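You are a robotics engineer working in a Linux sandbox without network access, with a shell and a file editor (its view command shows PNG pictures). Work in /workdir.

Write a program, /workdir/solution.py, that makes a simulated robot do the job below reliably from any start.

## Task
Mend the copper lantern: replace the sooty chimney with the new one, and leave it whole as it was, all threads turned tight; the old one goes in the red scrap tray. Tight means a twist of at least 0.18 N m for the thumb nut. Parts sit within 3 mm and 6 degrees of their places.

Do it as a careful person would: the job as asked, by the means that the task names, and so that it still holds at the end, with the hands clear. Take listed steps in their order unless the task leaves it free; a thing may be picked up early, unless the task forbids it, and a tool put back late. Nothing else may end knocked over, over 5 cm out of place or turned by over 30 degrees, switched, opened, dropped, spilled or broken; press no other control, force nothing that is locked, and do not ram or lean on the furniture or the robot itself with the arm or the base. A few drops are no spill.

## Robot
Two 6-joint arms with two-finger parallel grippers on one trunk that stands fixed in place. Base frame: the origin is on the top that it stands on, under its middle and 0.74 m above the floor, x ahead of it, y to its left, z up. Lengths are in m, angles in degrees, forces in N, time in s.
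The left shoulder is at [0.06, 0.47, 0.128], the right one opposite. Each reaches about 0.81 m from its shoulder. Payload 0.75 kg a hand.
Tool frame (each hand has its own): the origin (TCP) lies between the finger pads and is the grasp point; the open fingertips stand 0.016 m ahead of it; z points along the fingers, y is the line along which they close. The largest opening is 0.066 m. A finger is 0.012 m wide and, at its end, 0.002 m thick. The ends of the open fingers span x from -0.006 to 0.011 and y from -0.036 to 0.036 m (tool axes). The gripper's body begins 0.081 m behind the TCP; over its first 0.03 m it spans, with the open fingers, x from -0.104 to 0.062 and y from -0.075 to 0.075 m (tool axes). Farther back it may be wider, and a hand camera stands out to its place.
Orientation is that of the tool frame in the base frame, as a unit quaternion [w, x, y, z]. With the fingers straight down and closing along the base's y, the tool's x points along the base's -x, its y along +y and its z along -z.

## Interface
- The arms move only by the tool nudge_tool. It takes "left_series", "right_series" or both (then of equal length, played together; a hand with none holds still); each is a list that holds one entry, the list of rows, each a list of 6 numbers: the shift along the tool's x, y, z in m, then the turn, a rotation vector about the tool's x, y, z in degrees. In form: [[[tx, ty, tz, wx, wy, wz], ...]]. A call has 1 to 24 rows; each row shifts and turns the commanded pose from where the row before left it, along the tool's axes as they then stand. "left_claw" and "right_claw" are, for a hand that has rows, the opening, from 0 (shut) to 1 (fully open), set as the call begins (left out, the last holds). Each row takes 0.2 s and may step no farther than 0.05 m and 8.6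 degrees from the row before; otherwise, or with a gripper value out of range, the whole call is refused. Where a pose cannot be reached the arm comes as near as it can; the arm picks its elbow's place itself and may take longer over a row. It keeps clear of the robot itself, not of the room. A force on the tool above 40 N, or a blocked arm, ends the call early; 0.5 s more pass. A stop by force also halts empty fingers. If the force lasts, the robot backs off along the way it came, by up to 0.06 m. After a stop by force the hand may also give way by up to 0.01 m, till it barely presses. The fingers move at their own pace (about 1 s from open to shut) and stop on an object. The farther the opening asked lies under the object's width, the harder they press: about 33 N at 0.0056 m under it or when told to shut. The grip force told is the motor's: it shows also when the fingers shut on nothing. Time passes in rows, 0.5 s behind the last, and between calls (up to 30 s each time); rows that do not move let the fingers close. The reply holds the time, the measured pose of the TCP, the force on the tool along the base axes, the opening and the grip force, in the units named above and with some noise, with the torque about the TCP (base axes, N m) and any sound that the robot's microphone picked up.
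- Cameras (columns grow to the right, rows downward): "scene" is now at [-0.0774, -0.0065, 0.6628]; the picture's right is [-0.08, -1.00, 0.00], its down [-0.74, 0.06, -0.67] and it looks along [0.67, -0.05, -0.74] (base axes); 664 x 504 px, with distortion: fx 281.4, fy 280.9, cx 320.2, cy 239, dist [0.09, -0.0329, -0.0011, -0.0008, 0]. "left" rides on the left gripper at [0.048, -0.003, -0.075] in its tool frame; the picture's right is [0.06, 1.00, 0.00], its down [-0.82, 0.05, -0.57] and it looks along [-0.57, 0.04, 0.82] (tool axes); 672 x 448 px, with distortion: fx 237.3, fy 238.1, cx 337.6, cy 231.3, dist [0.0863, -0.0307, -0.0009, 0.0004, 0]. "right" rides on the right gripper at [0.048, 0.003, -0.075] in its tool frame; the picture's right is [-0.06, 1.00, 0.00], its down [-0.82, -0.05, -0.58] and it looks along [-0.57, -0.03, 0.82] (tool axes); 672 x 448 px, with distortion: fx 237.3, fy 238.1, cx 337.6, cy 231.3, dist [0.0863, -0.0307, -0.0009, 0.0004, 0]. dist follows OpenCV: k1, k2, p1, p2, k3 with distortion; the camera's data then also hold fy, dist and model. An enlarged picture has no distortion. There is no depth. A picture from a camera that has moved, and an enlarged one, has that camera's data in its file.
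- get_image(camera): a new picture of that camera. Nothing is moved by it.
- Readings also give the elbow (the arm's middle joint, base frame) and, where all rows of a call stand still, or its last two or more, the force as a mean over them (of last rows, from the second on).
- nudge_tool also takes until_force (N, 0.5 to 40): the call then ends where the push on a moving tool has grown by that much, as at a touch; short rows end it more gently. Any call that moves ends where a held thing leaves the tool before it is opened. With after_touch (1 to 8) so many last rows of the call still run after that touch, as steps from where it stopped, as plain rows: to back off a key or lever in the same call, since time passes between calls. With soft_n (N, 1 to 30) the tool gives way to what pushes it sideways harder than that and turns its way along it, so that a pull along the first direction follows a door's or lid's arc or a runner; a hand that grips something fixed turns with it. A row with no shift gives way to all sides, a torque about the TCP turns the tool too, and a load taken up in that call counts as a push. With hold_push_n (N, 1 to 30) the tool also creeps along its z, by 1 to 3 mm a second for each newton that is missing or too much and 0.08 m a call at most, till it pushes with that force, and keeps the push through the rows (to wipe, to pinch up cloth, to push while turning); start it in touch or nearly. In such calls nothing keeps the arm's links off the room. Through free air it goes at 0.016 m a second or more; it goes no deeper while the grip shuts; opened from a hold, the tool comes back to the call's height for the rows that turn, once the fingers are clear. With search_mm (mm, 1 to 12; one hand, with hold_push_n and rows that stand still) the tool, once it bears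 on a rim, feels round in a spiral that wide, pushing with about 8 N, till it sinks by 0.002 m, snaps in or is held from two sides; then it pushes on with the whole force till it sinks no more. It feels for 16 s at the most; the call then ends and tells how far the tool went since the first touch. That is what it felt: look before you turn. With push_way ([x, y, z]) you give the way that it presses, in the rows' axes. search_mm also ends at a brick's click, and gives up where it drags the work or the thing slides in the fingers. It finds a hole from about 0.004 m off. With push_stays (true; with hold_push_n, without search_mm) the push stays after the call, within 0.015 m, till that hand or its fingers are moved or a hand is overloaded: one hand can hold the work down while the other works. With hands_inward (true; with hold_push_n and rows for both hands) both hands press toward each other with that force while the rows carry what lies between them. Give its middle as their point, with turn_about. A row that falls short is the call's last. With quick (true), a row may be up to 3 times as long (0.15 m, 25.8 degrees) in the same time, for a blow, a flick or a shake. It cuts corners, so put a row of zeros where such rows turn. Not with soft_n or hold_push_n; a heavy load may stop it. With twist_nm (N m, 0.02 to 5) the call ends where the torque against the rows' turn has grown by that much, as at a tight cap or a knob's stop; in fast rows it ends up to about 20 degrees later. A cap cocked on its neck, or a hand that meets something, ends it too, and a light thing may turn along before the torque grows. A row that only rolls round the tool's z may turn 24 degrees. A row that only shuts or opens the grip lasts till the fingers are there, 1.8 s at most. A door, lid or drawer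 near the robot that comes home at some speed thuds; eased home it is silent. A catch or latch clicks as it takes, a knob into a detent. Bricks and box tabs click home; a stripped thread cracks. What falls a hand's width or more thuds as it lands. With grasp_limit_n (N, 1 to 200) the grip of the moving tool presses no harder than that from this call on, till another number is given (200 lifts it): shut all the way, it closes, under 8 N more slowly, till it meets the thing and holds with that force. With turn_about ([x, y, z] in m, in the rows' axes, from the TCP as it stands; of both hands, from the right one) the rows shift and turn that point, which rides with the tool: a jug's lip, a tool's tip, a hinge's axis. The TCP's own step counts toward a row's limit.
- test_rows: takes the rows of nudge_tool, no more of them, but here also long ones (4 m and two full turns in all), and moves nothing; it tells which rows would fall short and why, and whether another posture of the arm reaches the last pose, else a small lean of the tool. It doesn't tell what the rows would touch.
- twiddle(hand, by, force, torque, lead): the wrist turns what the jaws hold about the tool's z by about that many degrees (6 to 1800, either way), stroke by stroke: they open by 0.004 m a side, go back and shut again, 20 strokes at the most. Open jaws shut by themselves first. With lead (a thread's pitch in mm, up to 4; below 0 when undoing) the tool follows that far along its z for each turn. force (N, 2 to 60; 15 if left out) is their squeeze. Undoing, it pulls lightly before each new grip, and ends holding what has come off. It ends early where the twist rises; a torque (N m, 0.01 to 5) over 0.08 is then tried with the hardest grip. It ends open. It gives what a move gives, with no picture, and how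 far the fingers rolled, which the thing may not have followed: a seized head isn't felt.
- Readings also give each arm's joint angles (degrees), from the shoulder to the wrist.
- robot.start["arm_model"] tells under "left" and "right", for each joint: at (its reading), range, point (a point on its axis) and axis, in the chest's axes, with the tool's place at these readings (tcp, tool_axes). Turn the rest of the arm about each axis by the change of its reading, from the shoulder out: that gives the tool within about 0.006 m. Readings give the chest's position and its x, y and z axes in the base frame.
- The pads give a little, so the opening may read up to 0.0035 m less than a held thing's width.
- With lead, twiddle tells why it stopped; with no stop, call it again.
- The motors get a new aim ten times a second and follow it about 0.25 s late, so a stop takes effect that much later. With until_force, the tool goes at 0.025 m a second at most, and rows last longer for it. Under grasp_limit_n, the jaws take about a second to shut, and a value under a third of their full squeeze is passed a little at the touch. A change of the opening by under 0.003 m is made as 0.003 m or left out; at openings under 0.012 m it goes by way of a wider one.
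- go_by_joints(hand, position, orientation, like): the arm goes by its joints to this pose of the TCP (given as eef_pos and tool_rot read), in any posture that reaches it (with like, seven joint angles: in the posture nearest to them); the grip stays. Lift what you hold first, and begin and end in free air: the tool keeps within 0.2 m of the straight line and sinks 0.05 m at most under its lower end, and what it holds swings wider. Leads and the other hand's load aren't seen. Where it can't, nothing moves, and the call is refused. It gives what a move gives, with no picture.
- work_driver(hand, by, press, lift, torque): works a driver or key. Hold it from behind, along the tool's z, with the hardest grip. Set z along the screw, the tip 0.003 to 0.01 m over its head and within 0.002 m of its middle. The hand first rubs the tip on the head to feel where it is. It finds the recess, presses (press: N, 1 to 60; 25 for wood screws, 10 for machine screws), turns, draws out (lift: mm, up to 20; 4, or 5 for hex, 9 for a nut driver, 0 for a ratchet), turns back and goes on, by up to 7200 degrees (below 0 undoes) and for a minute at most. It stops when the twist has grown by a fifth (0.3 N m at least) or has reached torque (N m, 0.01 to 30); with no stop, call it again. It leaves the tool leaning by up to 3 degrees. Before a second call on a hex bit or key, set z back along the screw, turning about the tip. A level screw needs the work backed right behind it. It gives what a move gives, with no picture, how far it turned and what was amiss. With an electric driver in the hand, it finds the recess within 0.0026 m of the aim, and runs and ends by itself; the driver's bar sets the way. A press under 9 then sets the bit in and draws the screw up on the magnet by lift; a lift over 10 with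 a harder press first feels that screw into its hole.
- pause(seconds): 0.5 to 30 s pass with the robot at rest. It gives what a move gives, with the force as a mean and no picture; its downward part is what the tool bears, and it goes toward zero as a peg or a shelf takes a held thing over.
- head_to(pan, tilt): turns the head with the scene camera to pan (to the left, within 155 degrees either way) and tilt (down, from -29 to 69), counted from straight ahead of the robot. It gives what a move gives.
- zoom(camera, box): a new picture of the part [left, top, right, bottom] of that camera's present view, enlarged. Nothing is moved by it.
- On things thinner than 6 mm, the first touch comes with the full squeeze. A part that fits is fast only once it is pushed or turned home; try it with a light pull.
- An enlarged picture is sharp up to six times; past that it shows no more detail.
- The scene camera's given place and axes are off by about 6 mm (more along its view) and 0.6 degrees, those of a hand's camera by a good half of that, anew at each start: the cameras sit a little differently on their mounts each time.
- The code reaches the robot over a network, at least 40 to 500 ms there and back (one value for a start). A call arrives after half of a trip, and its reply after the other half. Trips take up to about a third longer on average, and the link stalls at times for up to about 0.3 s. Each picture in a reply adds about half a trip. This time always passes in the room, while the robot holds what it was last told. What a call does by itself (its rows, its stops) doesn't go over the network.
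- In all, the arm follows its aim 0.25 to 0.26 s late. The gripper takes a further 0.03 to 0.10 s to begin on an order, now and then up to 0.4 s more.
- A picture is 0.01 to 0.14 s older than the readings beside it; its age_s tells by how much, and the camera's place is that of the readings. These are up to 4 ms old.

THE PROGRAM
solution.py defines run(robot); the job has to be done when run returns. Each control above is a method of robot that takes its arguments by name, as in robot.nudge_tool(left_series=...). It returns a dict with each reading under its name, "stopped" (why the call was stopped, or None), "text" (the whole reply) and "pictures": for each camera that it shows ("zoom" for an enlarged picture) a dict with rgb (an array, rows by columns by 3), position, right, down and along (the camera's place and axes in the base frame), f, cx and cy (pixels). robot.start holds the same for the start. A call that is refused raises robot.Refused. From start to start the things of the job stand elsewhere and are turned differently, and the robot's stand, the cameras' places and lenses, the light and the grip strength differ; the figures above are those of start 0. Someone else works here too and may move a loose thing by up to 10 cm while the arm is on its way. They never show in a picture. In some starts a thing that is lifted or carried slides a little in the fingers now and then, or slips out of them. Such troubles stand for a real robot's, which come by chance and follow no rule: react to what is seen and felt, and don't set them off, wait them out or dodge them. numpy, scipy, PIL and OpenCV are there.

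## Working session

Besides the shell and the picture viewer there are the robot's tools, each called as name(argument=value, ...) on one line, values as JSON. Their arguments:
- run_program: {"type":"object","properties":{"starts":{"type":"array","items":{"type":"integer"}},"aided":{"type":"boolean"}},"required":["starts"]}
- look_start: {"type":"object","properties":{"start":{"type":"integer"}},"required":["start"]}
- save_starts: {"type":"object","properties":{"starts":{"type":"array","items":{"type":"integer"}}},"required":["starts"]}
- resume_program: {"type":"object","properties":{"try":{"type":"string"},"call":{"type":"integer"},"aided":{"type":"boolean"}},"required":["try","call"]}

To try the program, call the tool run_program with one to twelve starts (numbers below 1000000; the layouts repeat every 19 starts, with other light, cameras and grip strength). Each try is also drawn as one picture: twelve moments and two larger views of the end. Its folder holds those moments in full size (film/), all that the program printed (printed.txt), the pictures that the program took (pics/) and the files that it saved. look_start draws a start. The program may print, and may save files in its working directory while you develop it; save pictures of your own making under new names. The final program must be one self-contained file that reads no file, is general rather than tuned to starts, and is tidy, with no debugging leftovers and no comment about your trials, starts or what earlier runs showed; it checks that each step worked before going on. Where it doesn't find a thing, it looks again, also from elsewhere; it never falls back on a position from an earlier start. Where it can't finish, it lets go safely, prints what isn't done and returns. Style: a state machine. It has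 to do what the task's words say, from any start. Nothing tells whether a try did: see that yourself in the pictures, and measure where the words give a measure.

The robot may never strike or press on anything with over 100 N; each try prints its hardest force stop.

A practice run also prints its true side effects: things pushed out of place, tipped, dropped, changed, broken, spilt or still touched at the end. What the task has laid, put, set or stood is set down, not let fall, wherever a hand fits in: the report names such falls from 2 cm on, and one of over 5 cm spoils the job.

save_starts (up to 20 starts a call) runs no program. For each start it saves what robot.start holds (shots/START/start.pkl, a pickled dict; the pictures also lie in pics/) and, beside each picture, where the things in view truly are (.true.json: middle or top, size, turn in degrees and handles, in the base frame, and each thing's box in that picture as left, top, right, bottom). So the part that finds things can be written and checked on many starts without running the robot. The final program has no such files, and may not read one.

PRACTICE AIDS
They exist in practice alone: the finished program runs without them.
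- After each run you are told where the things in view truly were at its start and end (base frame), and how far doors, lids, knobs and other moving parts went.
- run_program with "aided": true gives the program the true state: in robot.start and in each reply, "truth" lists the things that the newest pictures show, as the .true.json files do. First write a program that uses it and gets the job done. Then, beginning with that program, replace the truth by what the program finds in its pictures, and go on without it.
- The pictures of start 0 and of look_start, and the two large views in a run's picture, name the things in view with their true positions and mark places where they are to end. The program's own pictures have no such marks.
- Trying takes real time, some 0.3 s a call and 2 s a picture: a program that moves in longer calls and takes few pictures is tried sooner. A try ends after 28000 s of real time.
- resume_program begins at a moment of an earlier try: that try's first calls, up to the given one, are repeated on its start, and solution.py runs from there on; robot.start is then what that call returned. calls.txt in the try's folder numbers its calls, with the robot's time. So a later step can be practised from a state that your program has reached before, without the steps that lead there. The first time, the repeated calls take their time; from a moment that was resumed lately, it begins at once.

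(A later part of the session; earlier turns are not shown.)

run_program(starts=[40,52,59,71,109,116,122,123,124,125,126,127], aided=false)

```text
start 40: the program ran to its end; ended at 213 s after 122 calls; force stops 0; side effects: none; picture: runs/040_start40/film.png
truly, at the start (base frame, m): new chimney middle [0.355, 0.147, 0.046], turned -8.0 degrees; ribbed amber globe middle [0.325, 0.0, 0.093], turned 45.0 degrees; copper cowl middle [0.325, 0.0, 0.152], turned 45.0 degrees; brass yoke middle [0.325, 0.0, 0.189], turned 45.0 degrees; thumb nut middle [0.29, -0.035, 0.184], turned 45.0 degrees; thumb nut middle [0.361, 0.035, 0.184], turned 45.0 degrees; sooty chimney middle [0.325, 0.0, 0.084], turned 45.0 degrees; scrap top [0.479, 0.076, 0.014], turned -16.0 degrees; lantern foot middle [0.325, 0.0, 0.1], turned 45.0 degrees; grey work board middle [0.354, -0.028, 0.005], turned 45.0 degrees; red scrap tray middle [0.479, 0.076, 0.023], turned -16.0 degrees; lantern leaflet middle [0.363, 0.44, 0.133], turned 46.0 degrees
truly, at the end (base frame, m): new chimney middle [0.355, 0.147, 0.046], turned -8.0 degrees; ribbed amber globe middle [0.325, 0.0, 0.093], turned 45.0 degrees; copper cowl middle [0.325, 0.0, 0.152], turned 45.0 degrees; brass yoke middle [0.325, 0.0, 0.189], turned 45.0 degrees; thumb nut middle [0.29, -0.035, 0.184], turned 45.0 degrees; thumb nut middle [0.361, 0.035, 0.184], turned 45.0 degrees; sooty chimney middle [0.325, 0.0, 0.084], turned 45.0 degrees; scrap top [0.479, 0.076, 0.014], turned -16.0 degrees; lantern leaflet middle [0.363, 0.44, 0.133], turned 46.0 degrees
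STAND_UP: the new chimney is not where it was
STAND_UP: the new chimney is not where it was
STAND_UP: the new chimney is not where it was
STAND_UP: the new chimney is not where it was
STAND_UP: the new chimney is not where it was
Not done: the new chimney is not in its place; the thumb nuts are not tightened; the sooty chimney is not in the tray.

start 52: the simulator could not run this start; take another

start 59: the simulator could not run this start; take another

start 71: the program ran to its end; ended at 379 s after 171 calls; force stops 0; side effects: none; picture: runs/040_start71/film.png
truly, at the start (base frame, m): new chimney middle [0.349, 0.096, 0.046], turned 164.0 degrees; ribbed amber globe middle [0.29, -0.035, 0.093], turned 45.0 degrees; copper cowl middle [0.29, -0.035, 0.152], turned 45.0 degrees; brass yoke middle [0.29, -0.035, 0.189], turned 45.0 degrees; thumb nut middle [0.255, -0.071, 0.184], turned 45.0 degrees; thumb nut middle [0.325, 0.0, 0.184], turned 45.0 degrees; sooty chimney middle [0.29, -0.035, 0.084], turned 45.0 degrees; scrap top [0.516, 0.05, 0.014], turned 45.0 degrees; lantern foot middle [0.29, -0.035, 0.1], turned 45.0 degrees; grey work board middle [0.318, -0.064, 0.005], turned 45.0 degrees; red scrap tray middle [0.516, 0.05, 0.023], turned 45.0 degrees; lantern leaflet middle [0.284, 0.425, 0.133], turned 54.0 degrees
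truly, at the end (base frame, m): new chimney middle [0.349, 0.096, 0.046], turned 164.0 degrees; ribbed amber globe middle [0.263, -0.047, 0.093], turned 84.0 degrees; copper cowl middle [0.263, -0.047, 0.152], turned 84.0 degrees; brass yoke middle [0.263, -0.047, 0.189], turned 84.0 degrees; thumb nut middle [0.257, -0.097, 0.184], turned 83.0 degrees; thumb nut middle [0.269, 0.002, 0.185], turned 133.0 degrees; sooty chimney middle [0.263, -0.046, 0.084], turned 84.0 degrees; scrap top [0.516, 0.05, 0.014], turned 45.0 degrees; lantern leaflet middle [0.284, 0.425, 0.133], turned 54.0 degrees
DRAW_NEAR: the lantern is not where it was
SURVEY: the lantern is not where it was
SURVEY: the lantern is not where it was
TAKE_OFF: the thumb nut is not where it was
TAKE_OFF: the thumb nut is not between the fingers
SURVEY: the lantern is not where it was
DRAW_NEAR: the lantern is not where it was
Not done: the new chimney is not in its place; the thumb nuts are not tightened; the sooty chimney is not in the tray; the lantern is not back where it stood.

start 109: the simulator could not run this start; take another

start 116: the program ran to its end; ended at 1739 s after 1055 calls; force stops 0; side effects: none; picture: runs/040_start116/film.png
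truly, at the start (base frame, m): new chimney middle [0.355, 0.147, 0.046], turned -8.0 degrees; ribbed amber globe middle [0.325, 0.0, 0.093], turned 45.0 degrees; copper cowl middle [0.325, 0.0, 0.152], turned 45.0 degrees; brass yoke middle [0.325, 0.0, 0.189], turned 45.0 degrees; thumb nut middle [0.29, -0.035, 0.184], turned 45.0 degrees; thumb nut middle [0.361, 0.035, 0.184], turned 45.0 degrees; sooty chimney middle [0.325, 0.0, 0.084], turned 45.0 degrees; scrap top [0.479, 0.076, 0.014], turned -16.0 degrees; lantern foot middle [0.325, 0.0, 0.1], turned 45.0 degrees; grey work board middle [0.354, -0.028, 0.005], turned 45.0 degrees; red scrap tray middle [0.479, 0.076, 0.023], turned -16.0 degrees; lantern leaflet middle [0.358, 0.442, 0.133], turned 46.0 degrees
truly, at the end (base frame, m): new chimney middle [0.319, 0.0, 0.084], turned 24.0 degrees; ribbed amber globe middle [0.32, 0.0, 0.093], turned 46.0 degrees; copper cowl middle [0.321, 0.001, 0.152], turned 46.0 degrees; brass yoke middle [0.319, 0.0, 0.189], turned 43.0 degrees; thumb nut middle [0.283, -0.035, 0.185], turned 2.0 degrees; thumb nut middle [0.356, 0.034, 0.184], turned 47.0 degrees; sooty chimney middle [0.454, 0.086, 0.05], turned 24.0 degrees; scrap top [0.479, 0.076, 0.014], turned -16.0 degrees; lantern leaflet middle [0.358, 0.442, 0.133], turned 46.0 degrees
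STAND_UP: the new chimney is not where it was
STAND_UP: the new chimney is not where it was
The lantern is mended.

start 122: the simulator could not run this start; take another

start 123: the program ran to its end; ended at 1629 s after 949 calls; force stops 0; side effects: none; picture: runs/040_start123/film.png
truly, at the start (base frame, m): new chimney middle [0.138, -0.12, 0.046], turned -105.0 degrees; ribbed amber globe middle [0.255, -0.071, 0.093], turned 45.0 degrees; copper cowl middle [0.255, -0.071, 0.152], turned 45.0 degrees; brass yoke middle [0.255, -0.071, 0.189], turned 45.0 degrees; thumb nut middle [0.219, -0.106, 0.184], turned 45.0 degrees; thumb nut middle [0.29, -0.035, 0.184], turned 45.0 degrees; sooty chimney middle [0.255, -0.071, 0.084], turned 45.0 degrees; scrap top [0.359, 0.136, 0.014], turned 8.0 degrees; lantern leaflet middle [0.289, 0.39, 0.133], turned 45.0 degrees
truly, at the end (base frame, m): new chimney middle [0.255, -0.072, 0.084], turned 166.0 degrees; ribbed amber globe middle [0.255, -0.071, 0.093], turned 49.0 degrees; copper cowl middle [0.256, -0.07, 0.152], turned 50.0 degrees; brass yoke middle [0.255, -0.071, 0.189], turned 44.0 degrees; thumb nut middle [0.219, -0.106, 0.185], turned -12.0 degrees; thumb nut middle [0.291, -0.037, 0.184], turned 53.0 degrees; sooty chimney middle [0.338, 0.126, 0.05], turned 120.0 degrees; scrap top [0.359, 0.136, 0.014], turned 8.0 degrees; lantern leaflet middle [0.289, 0.39, 0.133], turned 45.0 degrees
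PUT_ON: stopped in row 5 (right hand): the held thing left the tool; the commanded pose is now the measured one
The lantern is mended.

start 124: the program ran to its end; ended at 1411 s after 1060 calls; force stops 0; side effects: none; picture: runs/040_start124/film.png
truly, at the start (base frame, m): new chimney middle [0.416, 0.104, 0.046], turned 59.0 degrees; ribbed amber globe middle [0.255, -0.071, 0.093], turned 45.0 degrees; copper cowl middle [0.255, -0.071, 0.152], turned 45.0 degrees; brass yoke middle [0.255, -0.071, 0.189], turned 45.0 degrees; thumb nut middle [0.219, -0.106, 0.184], turned 45.0 degrees; thumb nut middle [0.29, -0.035, 0.184], turned 45.0 degrees; sooty chimney middle [0.255, -0.071, 0.084], turned 45.0 degrees; scrap top [0.481, 0.014, 0.014], turned 45.0 degrees; lantern foot middle [0.255, -0.071, 0.1], turned 45.0 degrees; grey work board middle [0.283, -0.099, 0.005], turned 45.0 degrees; red scrap tray middle [0.481, 0.014, 0.023], turned 45.0 degrees; lantern leaflet middle [0.316, 0.376, 0.133], turned 36.0 degrees
truly, at the end (base frame, m): new chimney middle [0.264, -0.072, 0.084], turned 134.0 degrees; ribbed amber globe middle [0.265, -0.071, 0.093], turned 49.0 degrees; copper cowl middle [0.266, -0.071, 0.152], turned 50.0 degrees; brass yoke middle [0.264, -0.072, 0.189], turned 51.0 degrees; thumb nut middle [0.232, -0.111, 0.184], turned -98.0 degrees; thumb nut middle [0.296, -0.034, 0.185], turned 36.0 degrees; sooty chimney middle [0.471, -0.005, 0.05], turned 52.0 degrees; scrap top [0.481, 0.014, 0.014], turned 45.0 degrees; lantern leaflet middle [0.316, 0.376, 0.133], turned 36.0 degrees
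SET_ASIDE: stopped in row 1 (right hand): the held thing left the tool; the commanded pose is now the measured one
TAKE_OFF: stopped in row 6 (right hand): the held thing left the tool; the commanded pose is now the measured one
TAKE_OFF: stopped in row 13 (right hand): the held thing left the tool; the commanded pose is now the measured one
The lantern is mended.

start 125: the program ran to its end; ended at 1783 s after 993 calls; force stops 0; side effects: none; picture: runs/040_start125/film.png
truly, at the start (base frame, m): new chimney middle [0.348, 0.106, 0.046], turned -179.0 degrees; ribbed amber globe middle [0.255, -0.071, 0.093], turned 45.0 degrees; copper cowl middle [0.255, -0.071, 0.152], turned 45.0 degrees; brass yoke middle [0.255, -0.071, 0.189], turned 45.0 degrees; thumb nut middle [0.219, -0.106, 0.184], turned 45.0 degrees; thumb nut middle [0.29, -0.035, 0.184], turned 45.0 degrees; sooty chimney middle [0.255, -0.071, 0.084], turned 45.0 degrees; scrap top [0.481, 0.014, 0.014], turned 45.0 degrees; lantern foot middle [0.255, -0.071, 0.1], turned 45.0 degrees; lantern leaflet middle [0.272, 0.361, 0.133], turned 49.0 degrees; grey work board middle [0.283, -0.099, 0.005], turned 45.0 degrees; red scrap tray middle [0.481, 0.014, 0.023], turned 45.0 degrees
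truly, at the end (base frame, m): new chimney middle [0.253, -0.071, 0.084], turned 168.0 degrees; ribbed amber globe middle [0.252, -0.07, 0.093], turned 44.0 degrees; copper cowl middle [0.253, -0.071, 0.152], turned 46.0 degrees; brass yoke middle [0.253, -0.071, 0.189], turned 48.0 degrees; thumb nut middle [0.219, -0.108, 0.185], turned -9.0 degrees; thumb nut middle [0.286, -0.034, 0.184], turned 51.0 degrees; sooty chimney middle [0.473, -0.009, 0.05], turned -54.0 degrees; scrap top [0.481, 0.014, 0.014], turned 45.0 degrees; lantern leaflet middle [0.272, 0.361, 0.133], turned 49.0 degrees
The lantern is mended.

start 126: the program ran to its end; ended at 1669 s after 1041 calls; force stops 0; side effects: ln fount was pushed out of place; picture: runs/040_start126/film.png
truly, at the start (base frame, m): new chimney middle [0.418, 0.097, 0.046], turned -168.0 degrees; ribbed amber globe middle [0.325, 0.0, 0.093], turned 45.0 degrees; copper cowl middle [0.325, 0.0, 0.152], turned 45.0 degrees; brass yoke middle [0.325, 0.0, 0.189], turned 45.0 degrees; thumb nut middle [0.29, -0.035, 0.184], turned 45.0 degrees; thumb nut middle [0.361, 0.035, 0.184], turned 45.0 degrees; sooty chimney middle [0.325, 0.0, 0.084], turned 45.0 degrees; scrap top [0.552, 0.085, 0.014], turned 45.0 degrees; lantern foot middle [0.325, 0.0, 0.1], turned 45.0 degrees; grey work board middle [0.354, -0.028, 0.005], turned 45.0 degrees; lantern leaflet middle [0.367, 0.416, 0.133], turned 48.0 degrees; red scrap tray middle [0.552, 0.085, 0.023], turned 45.0 degrees
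truly, at the end (base frame, m): new chimney middle [0.248, -0.08, 0.084], turned -106.0 degrees; ribbed amber globe middle [0.249, -0.08, 0.093], turned 53.0 degrees; copper cowl middle [0.248, -0.08, 0.152], turned 47.0 degrees; brass yoke middle [0.25, -0.084, 0.189], turned 101.0 degrees; thumb nut middle [0.243, -0.255, 0.017], turned 157.0 degrees; thumb nut middle [0.326, -0.231, 0.018], turned -30.0 degrees; sooty chimney middle [0.539, 0.065, 0.05], turned 46.0 degrees; scrap top [0.551, 0.085, 0.014], turned 45.0 degrees; lantern leaflet middle [0.367, 0.416, 0.133], turned 48.0 degrees
TAKE_OFF: the thumb nut does not come off
TAKE_OFF: the thumb nut is not between the fingers
TAKE_OFF: the thumb nut is not between the fingers
TAKE_OFF: the thumb nut is not between the fingers
TAKE_OFF: the thumb nut is not between the fingers
PUT_ON: stopped in row 6 (right hand): the held thing left the tool; the commanded pose is now the measured one
PUT_ON: the globe is not where it was
PUT_ON: stopped in row 7 (right hand): the held thing left the tool; the commanded pose is now the measured one
PUT_ON: there is no good way to set the yoke aside
PUT_ON: there is no good way to set the yoke aside
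PUT_ON: the yoke is not where it was
PUT_ON: the yoke is not where it was
PUT_ON: there is no good way to set the yoke aside
PUT_ON: there is no good way to set the yoke aside
PUT_ON: there is no good way to set the yoke aside
Not done: the yoke is not in its place; the thumb nut is not in its place; the thumb nut is not in its place; the thumb nuts are not tightened; the lantern is not back where it stood.

start 127: the program ran to its end; ended at 1310 s after 955 calls; force stops 0; side effects: none; picture: runs/040_start127/film.png
truly, at the start (base frame, m): new chimney middle [0.266, 0.103, 0.046], turned -159.0 degrees; ribbed amber globe middle [0.255, -0.071, 0.093], turned 45.0 degrees; copper cowl middle [0.255, -0.071, 0.152], turned 45.0 degrees; brass yoke middle [0.255, -0.071, 0.189], turned 45.0 degrees; thumb nut middle [0.219, -0.106, 0.184], turned 45.0 degrees; thumb nut middle [0.29, -0.035, 0.184], turned 45.0 degrees; sooty chimney middle [0.255, -0.071, 0.084], turned 45.0 degrees; scrap top [0.417, 0.011, 0.014], turned 114.0 degrees; lantern leaflet middle [0.289, 0.391, 0.133], turned 51.0 degrees
truly, at the end (base frame, m): new chimney middle [0.255, -0.071, 0.084], turned -147.0 degrees; ribbed amber globe middle [0.254, -0.071, 0.093], turned 46.0 degrees; copper cowl middle [0.253, -0.071, 0.152], turned 48.0 degrees; brass yoke middle [0.254, -0.071, 0.189], turned 45.0 degrees; thumb nut middle [0.219, -0.107, 0.185], turned -5.0 degrees; thumb nut middle [0.29, -0.036, 0.184], turned 50.0 degrees; sooty chimney middle [0.419, -0.013, 0.05], turned 16.0 degrees; scrap top [0.417, 0.011, 0.014], turned 114.0 degrees; lantern leaflet middle [0.289, 0.391, 0.133], turned 51.0 degrees
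The lantern is mended.
```

```bash
cd /workdir && cat ov.sh tr.sh lg.sh last.sh mont.py && cat full.py | head -80 && ls runs/040_start40 runs/040_start40/pics | head -80
```

```text
#!/bin/bash
# overview of a run
/workdir/lg.sh $1 | grep -E "^(KEEP|=====|PICK|PLACE|GREMLIN|GATHER|UNLOADED|SLIDE|MISSES|GAUGE|SHAKE|[A-Z_]+:|Not done|The lantern|Assert|Trace)" | sed -E 's/ cpu [0-9]+//; s/===== //; s/KEEP /#/; s/\.[0-9]?( |\]|$)/\1/g; s/thumb //; s/ lean 0//' | tr '\n' ';' | sed 's/;#/\n#/g'; echo
#!/bin/bash
# troubles of all starts of a run
for d in /workdir/runs/$1*; do n=$(basename $d); echo "== $n"; /workdir/ov.sh $n | grep -E "[A-Z_]+: |Not done|Assert|Trace|mended" | cut -c1-${2:-330}; done
#!/bin/bash
cat /workdir/runs/$(cd /workdir/runs; ls -d $1* | head -1)/dbg.txt | tr -s ' ' | sed 's/\[ /[/g; s/ \]/]/g'
#!/bin/bash
d=$(ls -d /workdir/runs/* | tail -1); echo $d; cat $d/dbg.txt | tr -s ' ' | sed 's/\[ /[/g'
import sys
from PIL import Image, ImageDraw
import os
# usage: mont.py cols scale flip files...
if os.path.exists("/workdir/v/a.png"): os.remove("/workdir/v/a.png")
cols=int(sys.argv[1]); sc=float(sys.argv[2]); flip=int(sys.argv[3]); F=sys.argv[4:]
I=[Image.open(f).convert('RGB') for f in F]
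I=[i.rotate(180) if flip and i.size==(672,448) else i for i in I]
I=[i.resize((int(i.width*sc),int(i.height*sc)),Image.LANCZOS) for i in I]
w=max(i.width for i in I); h=max(i.height for i in I)
W=Image.new('RGB',(w*cols,h*((len(I)+cols-1)//cols)))
for k,i in enumerate(I):
    ImageDraw.Draw(i).text((3,3),os.path.basename(F[k])[:-4],fill=(255,255,0)); W.paste(i,(w*(k%cols),h*(k//cols)))
W.save('/workdir/v/a.png')
import sys; sys.path[:0]=['/workdir/dev']
from h import *
def run(robot):
    robot,J=resume(robot)
    try: J.run(State.DECIDE if J.ready else State.PREPARE)
    except Exception: flush('end'); print(traceback.format_exc()[-1500:])
runs/040_start40:
calls.txt
film
film.png
pics
printed.txt
solution.py

runs/040_start40/pics:
000_left.json
000_left.png
000_right.json
000_right.png
000_scene.json
000_scene.png
005_scene.json
005_scene.png
007_zoom.json
007_zoom.png
009_zoom.json
009_zoom.png
010_zoom.json
010_zoom.png
011_zoom.json
011_zoom.png
013_zoom.json
013_zoom.png
016_zoom.json
016_zoom.png
017_zoom.json
017_zoom.png
019_zoom.json
019_zoom.png
020_zoom.json
020_zoom.png
021_zoom.json
021_zoom.png
024_zoom.json
024_zoom.png
025_zoom.json
025_zoom.png
029_zoom.json
029_zoom.png
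038_zoom.json
038_zoom.png
039_zoom.json
039_zoom.png
040_zoom.json
040_zoom.png
042_zoom.json
042_zoom.png
045_zoom.json
045_zoom.png
046_zoom.json
046_zoom.png
048_zoom.json
048_zoom.png
049_zoom.json
049_zoom.png
050_zoom.json
050_zoom.png
053_zoom.json
053_zoom.png
054_zoom.json
054_zoom.png
058_zoom.json
058_zoom.png
067_zoom.json
067_zoom.png
068_zoom.json
068_zoom.png
069_zoom.json
069_zoom.png
071_zoom.json
071_zoom.png
074_zoom.json
074_zoom.png
075_zoom.json
075_zoom.png
077_zoom.json
```

View /workdir/runs/040_start40/film.png

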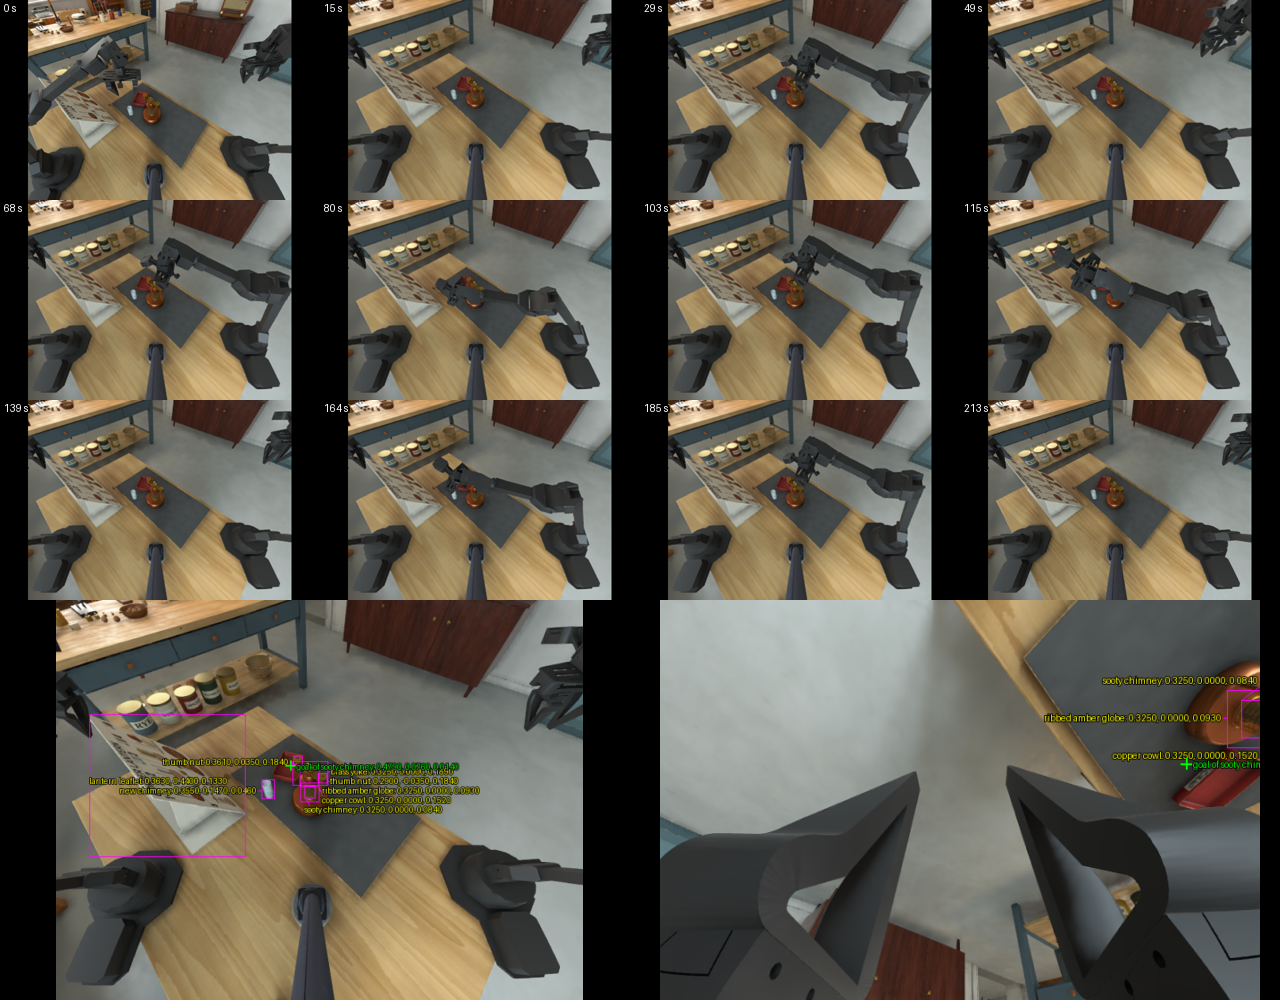

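```bash
cd /workdir && head -c 2500 runs/040_start40/calls.txt; echo; cat runs/040_start40/pics/011_zoom.json; ls dev; cat dev/h.py; python mont.py 4 0.5 1 runs/040_start40/pics/0{09,10,11,13,16,17,19,20,21,24,25,29}_zoom.png
```

```text
1 1.5 s nudge_tool
2 5.3 s nudge_tool
3 6.6 s head_to
4 6.7 s get_image
5 8.2 s go_by_joints
6 8.3 s zoom
7 9.7 s nudge_tool
8 9.8 s zoom
9 10.2 s zoom
10 14.8 s zoom
11 17.6 s zoom
12 23.1 s nudge_tool
13 23.3 s zoom
14 24.1 s zoom
15 25.7 s nudge_tool
16 25.9 s zoom
17 26.3 s zoom
18 27.6 s zoom
19 28.9 s nudge_tool
20 29.1 s zoom
21 29.4 s zoom
22 33.9 s nudge_tool
23 36.4 s nudge_tool
24 36.5 s zoom
25 37.5 s go_by_joints
26 38.6 s nudge_tool
27 40.8 s nudge_tool
28 43.5 s nudge_tool
29 48.9 s nudge_tool
30 50.7 s nudge_tool
31 50.9 s zoom
32 51.2 s zoom
33 54.8 s zoom
34 56.9 s zoom
35 62.4 s nudge_tool
36 62.5 s zoom
37 63.3 s zoom
38 65.0 s nudge_tool
39 65.1 s zoom
40 65.5 s zoom
41 66.8 s zoom
42 68.2 s nudge_tool
43 68.3 s zoom
44 68.7 s zoom
45 74.0 s nudge_tool
46 76.2 s nudge_tool
47 76.4 s zoom
48 77.4 s go_by_joints
49 78.4 s nudge_tool
50 80.5 s nudge_tool
51 83.3 s nudge_tool
52 88.8 s nudge_tool
53 90.4 s nudge_tool
54 90.5 s zoom
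55 90.9 s zoom
56 94.7 s zoom
57 97.2 s zoom
58 102.7 s nudge_tool
59 102.8 s zoom
60 103.5 s zoom
61 105.2 s nudge_tool
62 105.3 s zoom
63 105.7 s zoom
64 106.8 s zoom
65 108.2 s nudge_tool
66 108.4 s zoom
67 108.7 s zoom
68 114.7 s nudge_tool
69 117.3 s nudge_tool
70 117.4 s zoom
71 118.5 s go_by_joints
72 119.5 s nudge_tool
73 121.5 s nudge_tool
74 124.9 s nudge_tool
75 130.3 s nudge_tool
76 132.3 s nudge_tool
77 132.5 s zoom
78 132.8 s zoom
79 136.6 s zoom
80 139.2 s zoom
81 144.5 s nudge_tool
82 144.7 s zoom
83 145.4 s zoom
84 147.0 s nudge_tool
85 147.2 s zoom
86 147.5 s zoom
87 148.9 s zoom
88 150.2 s nudge_tool
89 150.4 s zoom
90 150.7 s zoom
91 155.3 s nudge_tool
92 157.7 s nudge_tool
93 157.8 s zoom
94 158.8 s go_by_joints
95 159.9 s nudge_tool
96 161.9 s nudge_tool
97 164.4 s nudge_tool
98 169.9 s nudge_tool
99 171.5 s nudge_tool
100 171.7 s zoom
101 172.0 s zoom
102 175.8 s zoom
103 178.8 s zoom
104 184.2 s nudge_tool
105 184.5 s zoom
106 185.3 s zoom
107 187.0 s nudge_tool
108 187.2 s zoom
109 187.5 s zoom
110 188.9 s zoom
111 190.3 s nudge_tool
112 190.4 s zoom
113 190.8 s zoom
114 196.4 s nudge_tool
115 198.8 s nudge_tool
116 199.0 s zoom
117 200.0 s go_by_joints
118 201.0 s nudge_tool
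119 203.3 s nudge_tool
120 206.1 s nudge_tool
121 211.6 s nudge_tool
122 213.4 s nudge_tool

{"position": [-0.0845, -0.0001, 0.6529], "right": [-0.0012, -1.0, 0.0], "down": [-0.8191, 0.001, -0.5736], "along": [0.5736, -0.0007, -0.8191], "f": 1501.8, "cx": 486.9, "cy": 418.2, "age_s": 0.081}__pycache__
bundle.py
dv.py
ed.py
evs.py
exp.py
finds.py
fit_all.py
fit_chim.py
fit_foot.py
fit_tray.py
glances.py
h.py
hyp.py
ident.py
kin.py
limit
mk.py
mk_fallen.py
mk_risk.py
mk_route.py
mkset.py
mock.py
nutq.py
plot.py
rec.py
rt.py
sel.py
sel2.py
slide_test.py
sv.py
"""Dev harness: traces hands, saves overlays, checkpoints."""
import sys,pickle,time,traceback; sys.path[:0]=['/workdir/src','/workdir/dev']
from g_job import *
import c_vision
from rec import Rec
from PIL import Image
np.set_printoptions(suppress=True,linewidth=200,precision=1)
LIMIT=float(open('/workdir/dev/limit').read())
S=dict(k=0,fits=[],views=None,robot=None)
def f6(g): return np.r_[g[:3]/MM,g[3:]/DEG].round(1)
def wrapm(cls,name,after=None,before=None):
    f=getattr(cls,name)
    def g(self,*a,**k):
        if before: before(self,*a,**k)
        r=None
        try: r=f(self,*a,**k); return r
        finally:
            if after: after(self,r,*a,**k)
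    setattr(cls,name,g)
def sent(A,r,aims,opening=None,**o):
    assert A.reply['time']<S.setdefault('t0',A.reply['time'])+LIMIT,'time limit'
    R=A.reply; who=[f.name for f in traceback.extract_stack() if f.name not in('g','sent','follow','inch')][-2:]
    ex=[l for l in R['text'].split('\n') if not l.startswith(('left_','right_','time','chest','head','right joints','left joints'))]
    print(f"  #{S['robot'].n} {R['time']} {A.name[0]} {'/'.join(who)} {len(aims)}",(A.tool[:3,3]/MM).round(1),'lag',((A.joints-A.aim)/DEG).round(1),'F',A.force,'Tz',A.torque[2],'w',round(A.width/MM,1),*ex)
def fitted(v,r,things,others,frame,spread,search=0,*a,**k):
    if r is not None: S['fits'].append((v,v.pose.copy(),things,others,frame,spread,search,r))
def flush(tag):
    F=S['fits']; S['fits']=[]
    if not F: return
    v=F[-1][0]; im=v.rgb.copy(); keep=v.pose; best={}
    for f in F:
        key=tuple(id(t[0]) for t in f[2])
        if f[0] is v and (key not in best or f[-1][1]>best[key][-1][1]): best[key]=f
    rec=[]
    for (_,P,things,others,frame,spread,search,(M,sh)),col in zip(best.values(),[(0,255,0),(0,255,255),(255,0,255)]*3):
        v.pose=P; p,_=v.edge_points([(s,M@T) for s,T in things],others,spacing=5)
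        for u in np.round(v.project(p)).astype(int): im[u[1],u[0]]=col
        tag+=f' {sh:.2f}'; print('      fit',S['k'],len(p),round(sh,2),f6(gap(frame,M@frame)))
        nm=lambda L:[(NAMES.get(id(s)),T) for s,T in L]
        rec.append(dict(pose=P,things=nm(things),others=nm(others),frame=frame,spread=spread,search=search,M=M,share=sh))
    v.pose=keep
    cv2.putText(im,f"{S['k']} {tag}",(3,14),0,0.5,(255,255,0),1)
    Image.fromarray(im).save(f"o{S['k']:03d}.jpg",quality=92,subsampling=0)
    pickle.dump(dict(k=S['k'],tag=tag,call=S['robot'].n,png=cv2.imencode('.png',v.rgb)[1],f=v.f,centre=v.centre,fits=rec),S['views']); S['views'].flush()
    S['k']+=1
def looked(A,r,part,*a,**k):
    flush(part.name); t=getattr(S['robot'],'last',{}).get('truth')
    if t:
        p=A.held or part; L=[x for x in (t['things'] if isinstance(t,dict) else t) if 'centre' in x]; c=apply(p.pose,p.shape.middle)
        M=sorted([x for x in L if p.name in x['name'] and 'leaf' not in x['name']],key=lambda x:norm(c-x['centre']))[:1]+[x for x in L if x['name']=='lantern foot' and p is not A.world.foot]
        print('      true',*[f"{(np.array(x['centre'])/MM).round().astype(int)} t{x.get('tilt')}" for x in M])
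    print('    look',part.name,(part.pose[:3,3]/MM).round(1),round(bearing(part.pose[:3,0])/DEG,1),'dq',(A.chain.offsets[1:]/DEG).round(1),
      *(['held',(A.held.local[:3,3]/MM).round(1),(A.held.local[:2,2]/DEG).round(1),'to seat',f6(gap(A.held.seat,inv(A.world.foot.pose)@A.held.pose))[:3]] if A.held else []),*(['local',f6(gap(part.seat,part.local))[:3],round(tilt(part.local)/DEG,1)] if part.base is A.world.foot else []))
import b_shapes
NAMES={id(v):k for k,v in vars(b_shapes).items() if isinstance(v,Shape)}
for k in(-1,1): NAMES[id(FINGERS[k])]=f'FINGERS[{k}]'; NAMES[id(FINGER_EDGES[k])]=f'FINGER_EDGES[{k}]'
wrapm(Arm,'send',sent); wrapm(View,'fit',fitted); wrapm(Hand,'look',looked)
wrapm(Hand,'calibrate',lambda A,r:(flush('calib'),print('calib',f6(gap(A.given,A.mount)))))
def t0(*a,**k): S['t']=time.process_time()
wrapm(Hand,'travel',lambda A,r,*a,**k:print('    travel',round(time.process_time()-S['t'],1),'s'),t0)
wrapm(Hand,'pick',None,lambda A,p,y,l:print('PICK',p.name,(p.pose[:3,3]/MM).round(),'yaw',round(wrap(bearing((p.pose@p.grasp(y,0))[:3,0])+np.pi-A.outward(p.pose))/DEG),'lean',round(l/DEG)))
wrapm(Hand,'place',None,lambda A,g,y,b=None:print('PLACE',A.held.name,(g[:3,3]/MM).round(),b and b.name,'yaw',round(wrap(bearing(((b.pose@g) if b else g)[:3,0])+y-A.outward((b.pose@g) if b else g))/DEG)))
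for n in('pull','push'): wrapm(Hand,n,None,lambda A,g:print('SLIDE',(A.world.foot.pose[:3,3]/MM).round(),'to',(g[:3,3]/MM).round()))
for n in('unscrew','run_down','tighten'):
    if hasattr(Hand,n): wrapm(Hand,n,None,lambda A,p,*a,n=n:print(n.upper(),round(p.seat[0,3]/MM)))
def truths(p):
    t=S['robot'].last.get('truth'); t=t['things'] if isinstance(t,dict) else t or []
    return [f"{(np.array(x['centre'])/MM).round().astype(int)} t{x.get('tilt')}" for x in t if 'centre' in x and p.name in x['name'] and 'leaf' not in x['name']]
wrapm(Search,'find',lambda s,r,p:(flush('find '+p.name),print('FIND','hand' if isinstance(s.camera,Hand) else 'head',f"o{S['k']-1}",p.name,r,*([(apply(p.pose,p.shape.middle)/MM).round().astype(int),f't{tilt(p.pose)/DEG:.0f}'] if r else []),'true',*truths(p))))
wrapm(Hand,'gather',lambda A,r,p:print('GATHER',p.name,'lean',round(np.arccos(-A.tool[2,2])/DEG),'w',A.width))
wrapm(Hand,'let_go',None,lambda A,l,b:l is None and print('UNLOADED',A.held.name,(A.held.pose[:3,3]/MM).round(),'tilt',round(tilt(A.held.pose)/DEG)))
wrapm(Camera,'picture',None,lambda *a:flush('-'))
class P(pickle.Pickler):
    def persistent_id(s,o):
        if o is S['robot']: return 'robot'
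        if isinstance(o,Shape): return NAMES[id(o)]
class U(pickle.Unpickler):
    def persistent_load(s,n): return S['robot'] if n=='robot' else eval(n)
View.__getstate__=lambda v:{k:x for k,x in vars(v).items() if k not in('rgb','tones')}
def keep(obj):
    n=S['robot'].n; P(open(f'{n}.st','wb')).dump(obj); print('KEEP',n)
def begin(robot,state=None):
    S['robot']=robot=Rec(robot); sys.stdout=open('dbg.txt','w',buffering=1); S['views']=open('views.pkl','wb'); S['k']=0; S.pop('t0',0); S['rec']=0
    if not state: return robot,None
    robot.n=int(state.split('/')[1])
    return robot,U(open(f'/workdir/runs/{state}.st','rb')).load()
def from_truth(W,robot):
    T={t['name']:t for t in (robot.start['truth']['things'] if isinstance(robot.start['truth'],dict) else robot.start['truth'])}
    for p,n in ((W.foot,'brass yoke'),(W.new,'new chimney'),(W.tray,'scrap')): p.put(upright([*T[n].get('centre',T[n].get('top'))[:2],.01],T[n]['yaw']*DEG))
def snap(R,part,tag='snap'):
    g=R.world.group(part)
    v=R.picture(np.vstack([apply(p.pose,p.shape.points) for p in g]),10*MM)
    v.fit([(p.shape,p.pose) for p in g],R.world.shapes(g)+R.fingers(R.tool,R.width),pose(apply(part.pose,part.shape.middle)),[6*MM]*3+[1*DEG]*3,10*MM); flush(tag+' '+part.name)

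def entered(J):
    flush('-')
    if S['robot'] is not None and S.get('views'): keep(J)
wrapm(Job,'decide',lambda J,r:print('=====',r and r.name,J.hand.reply['time'],'cpu',round(time.process_time())),entered)
for n in('survey','recover','give_up'): wrapm(Job,n,None,lambda J,n=n:print('=====',n,J.hand.reply['time']))
def counted(J):
    S['rec']=S.get('rec',0)+1; assert S['rec']<S.get('most',10),'too many troubles'
wrapm(Job,'recover',None,counted)
wrapm(Job,'gauge_yoke',lambda J,r:(flush('gauge'),print('GAUGE',f6(gap(J.world.yoke.seat,J.world.yoke.local)),[(x['centre'][2],x['tilt']) for x in (lambda t:t['things'] if isinstance(t,dict) else t or [])(S['robot'].last.get('truth')) if 'yoke' in x['name']])))
wrapm(Hand,'shake_down',None,lambda *a:print('SHAKE'))
wrapm(Search,'misses',lambda s,r,p:r and print('MISSES',p.name))
wrapm(Hand,'turn_nut',lambda A,r,n,a,firm=False:r is not None and print('    twist',round(a/DEG),round(r,3),'h',round(A.above_seat(n)/MM,2)))
def resume(robot):
    import glob
    t=robot.start['time']
    if t<1: robot,_=begin(robot); return robot,Job(robot)
    C=[]
    for f in sorted(glob.glob('/workdir/runs/*/*.st'),reverse=True):
        try: r=U(open(f,'rb')).load().hand.reply
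        except Exception: continue
        C.append((max(abs(r['time']-t)-8,0)+300*norm(np.subtract(r['right_eef_pos'],robot.start['right_eef_pos'])),f[14:-3]))
    m,name=min(C,key=lambda c:round(c[0],2)); print('resumed',name,round(m,2))
    robot,J=begin(robot,name)
    for p,q in zip(J.world.parts,World().parts): vars(p).update({k:v for k,v in vars(q).items() if k not in('base','local','doubted','fallen','yaw')})
    for k,v in dict(ready=True,regrip=False,drags={},tightened=[],troubles=Counter()).items(): vars(J).setdefault(k,v)
    vars(J.hand).setdefault('free_twists',[])
    return robot,J
```

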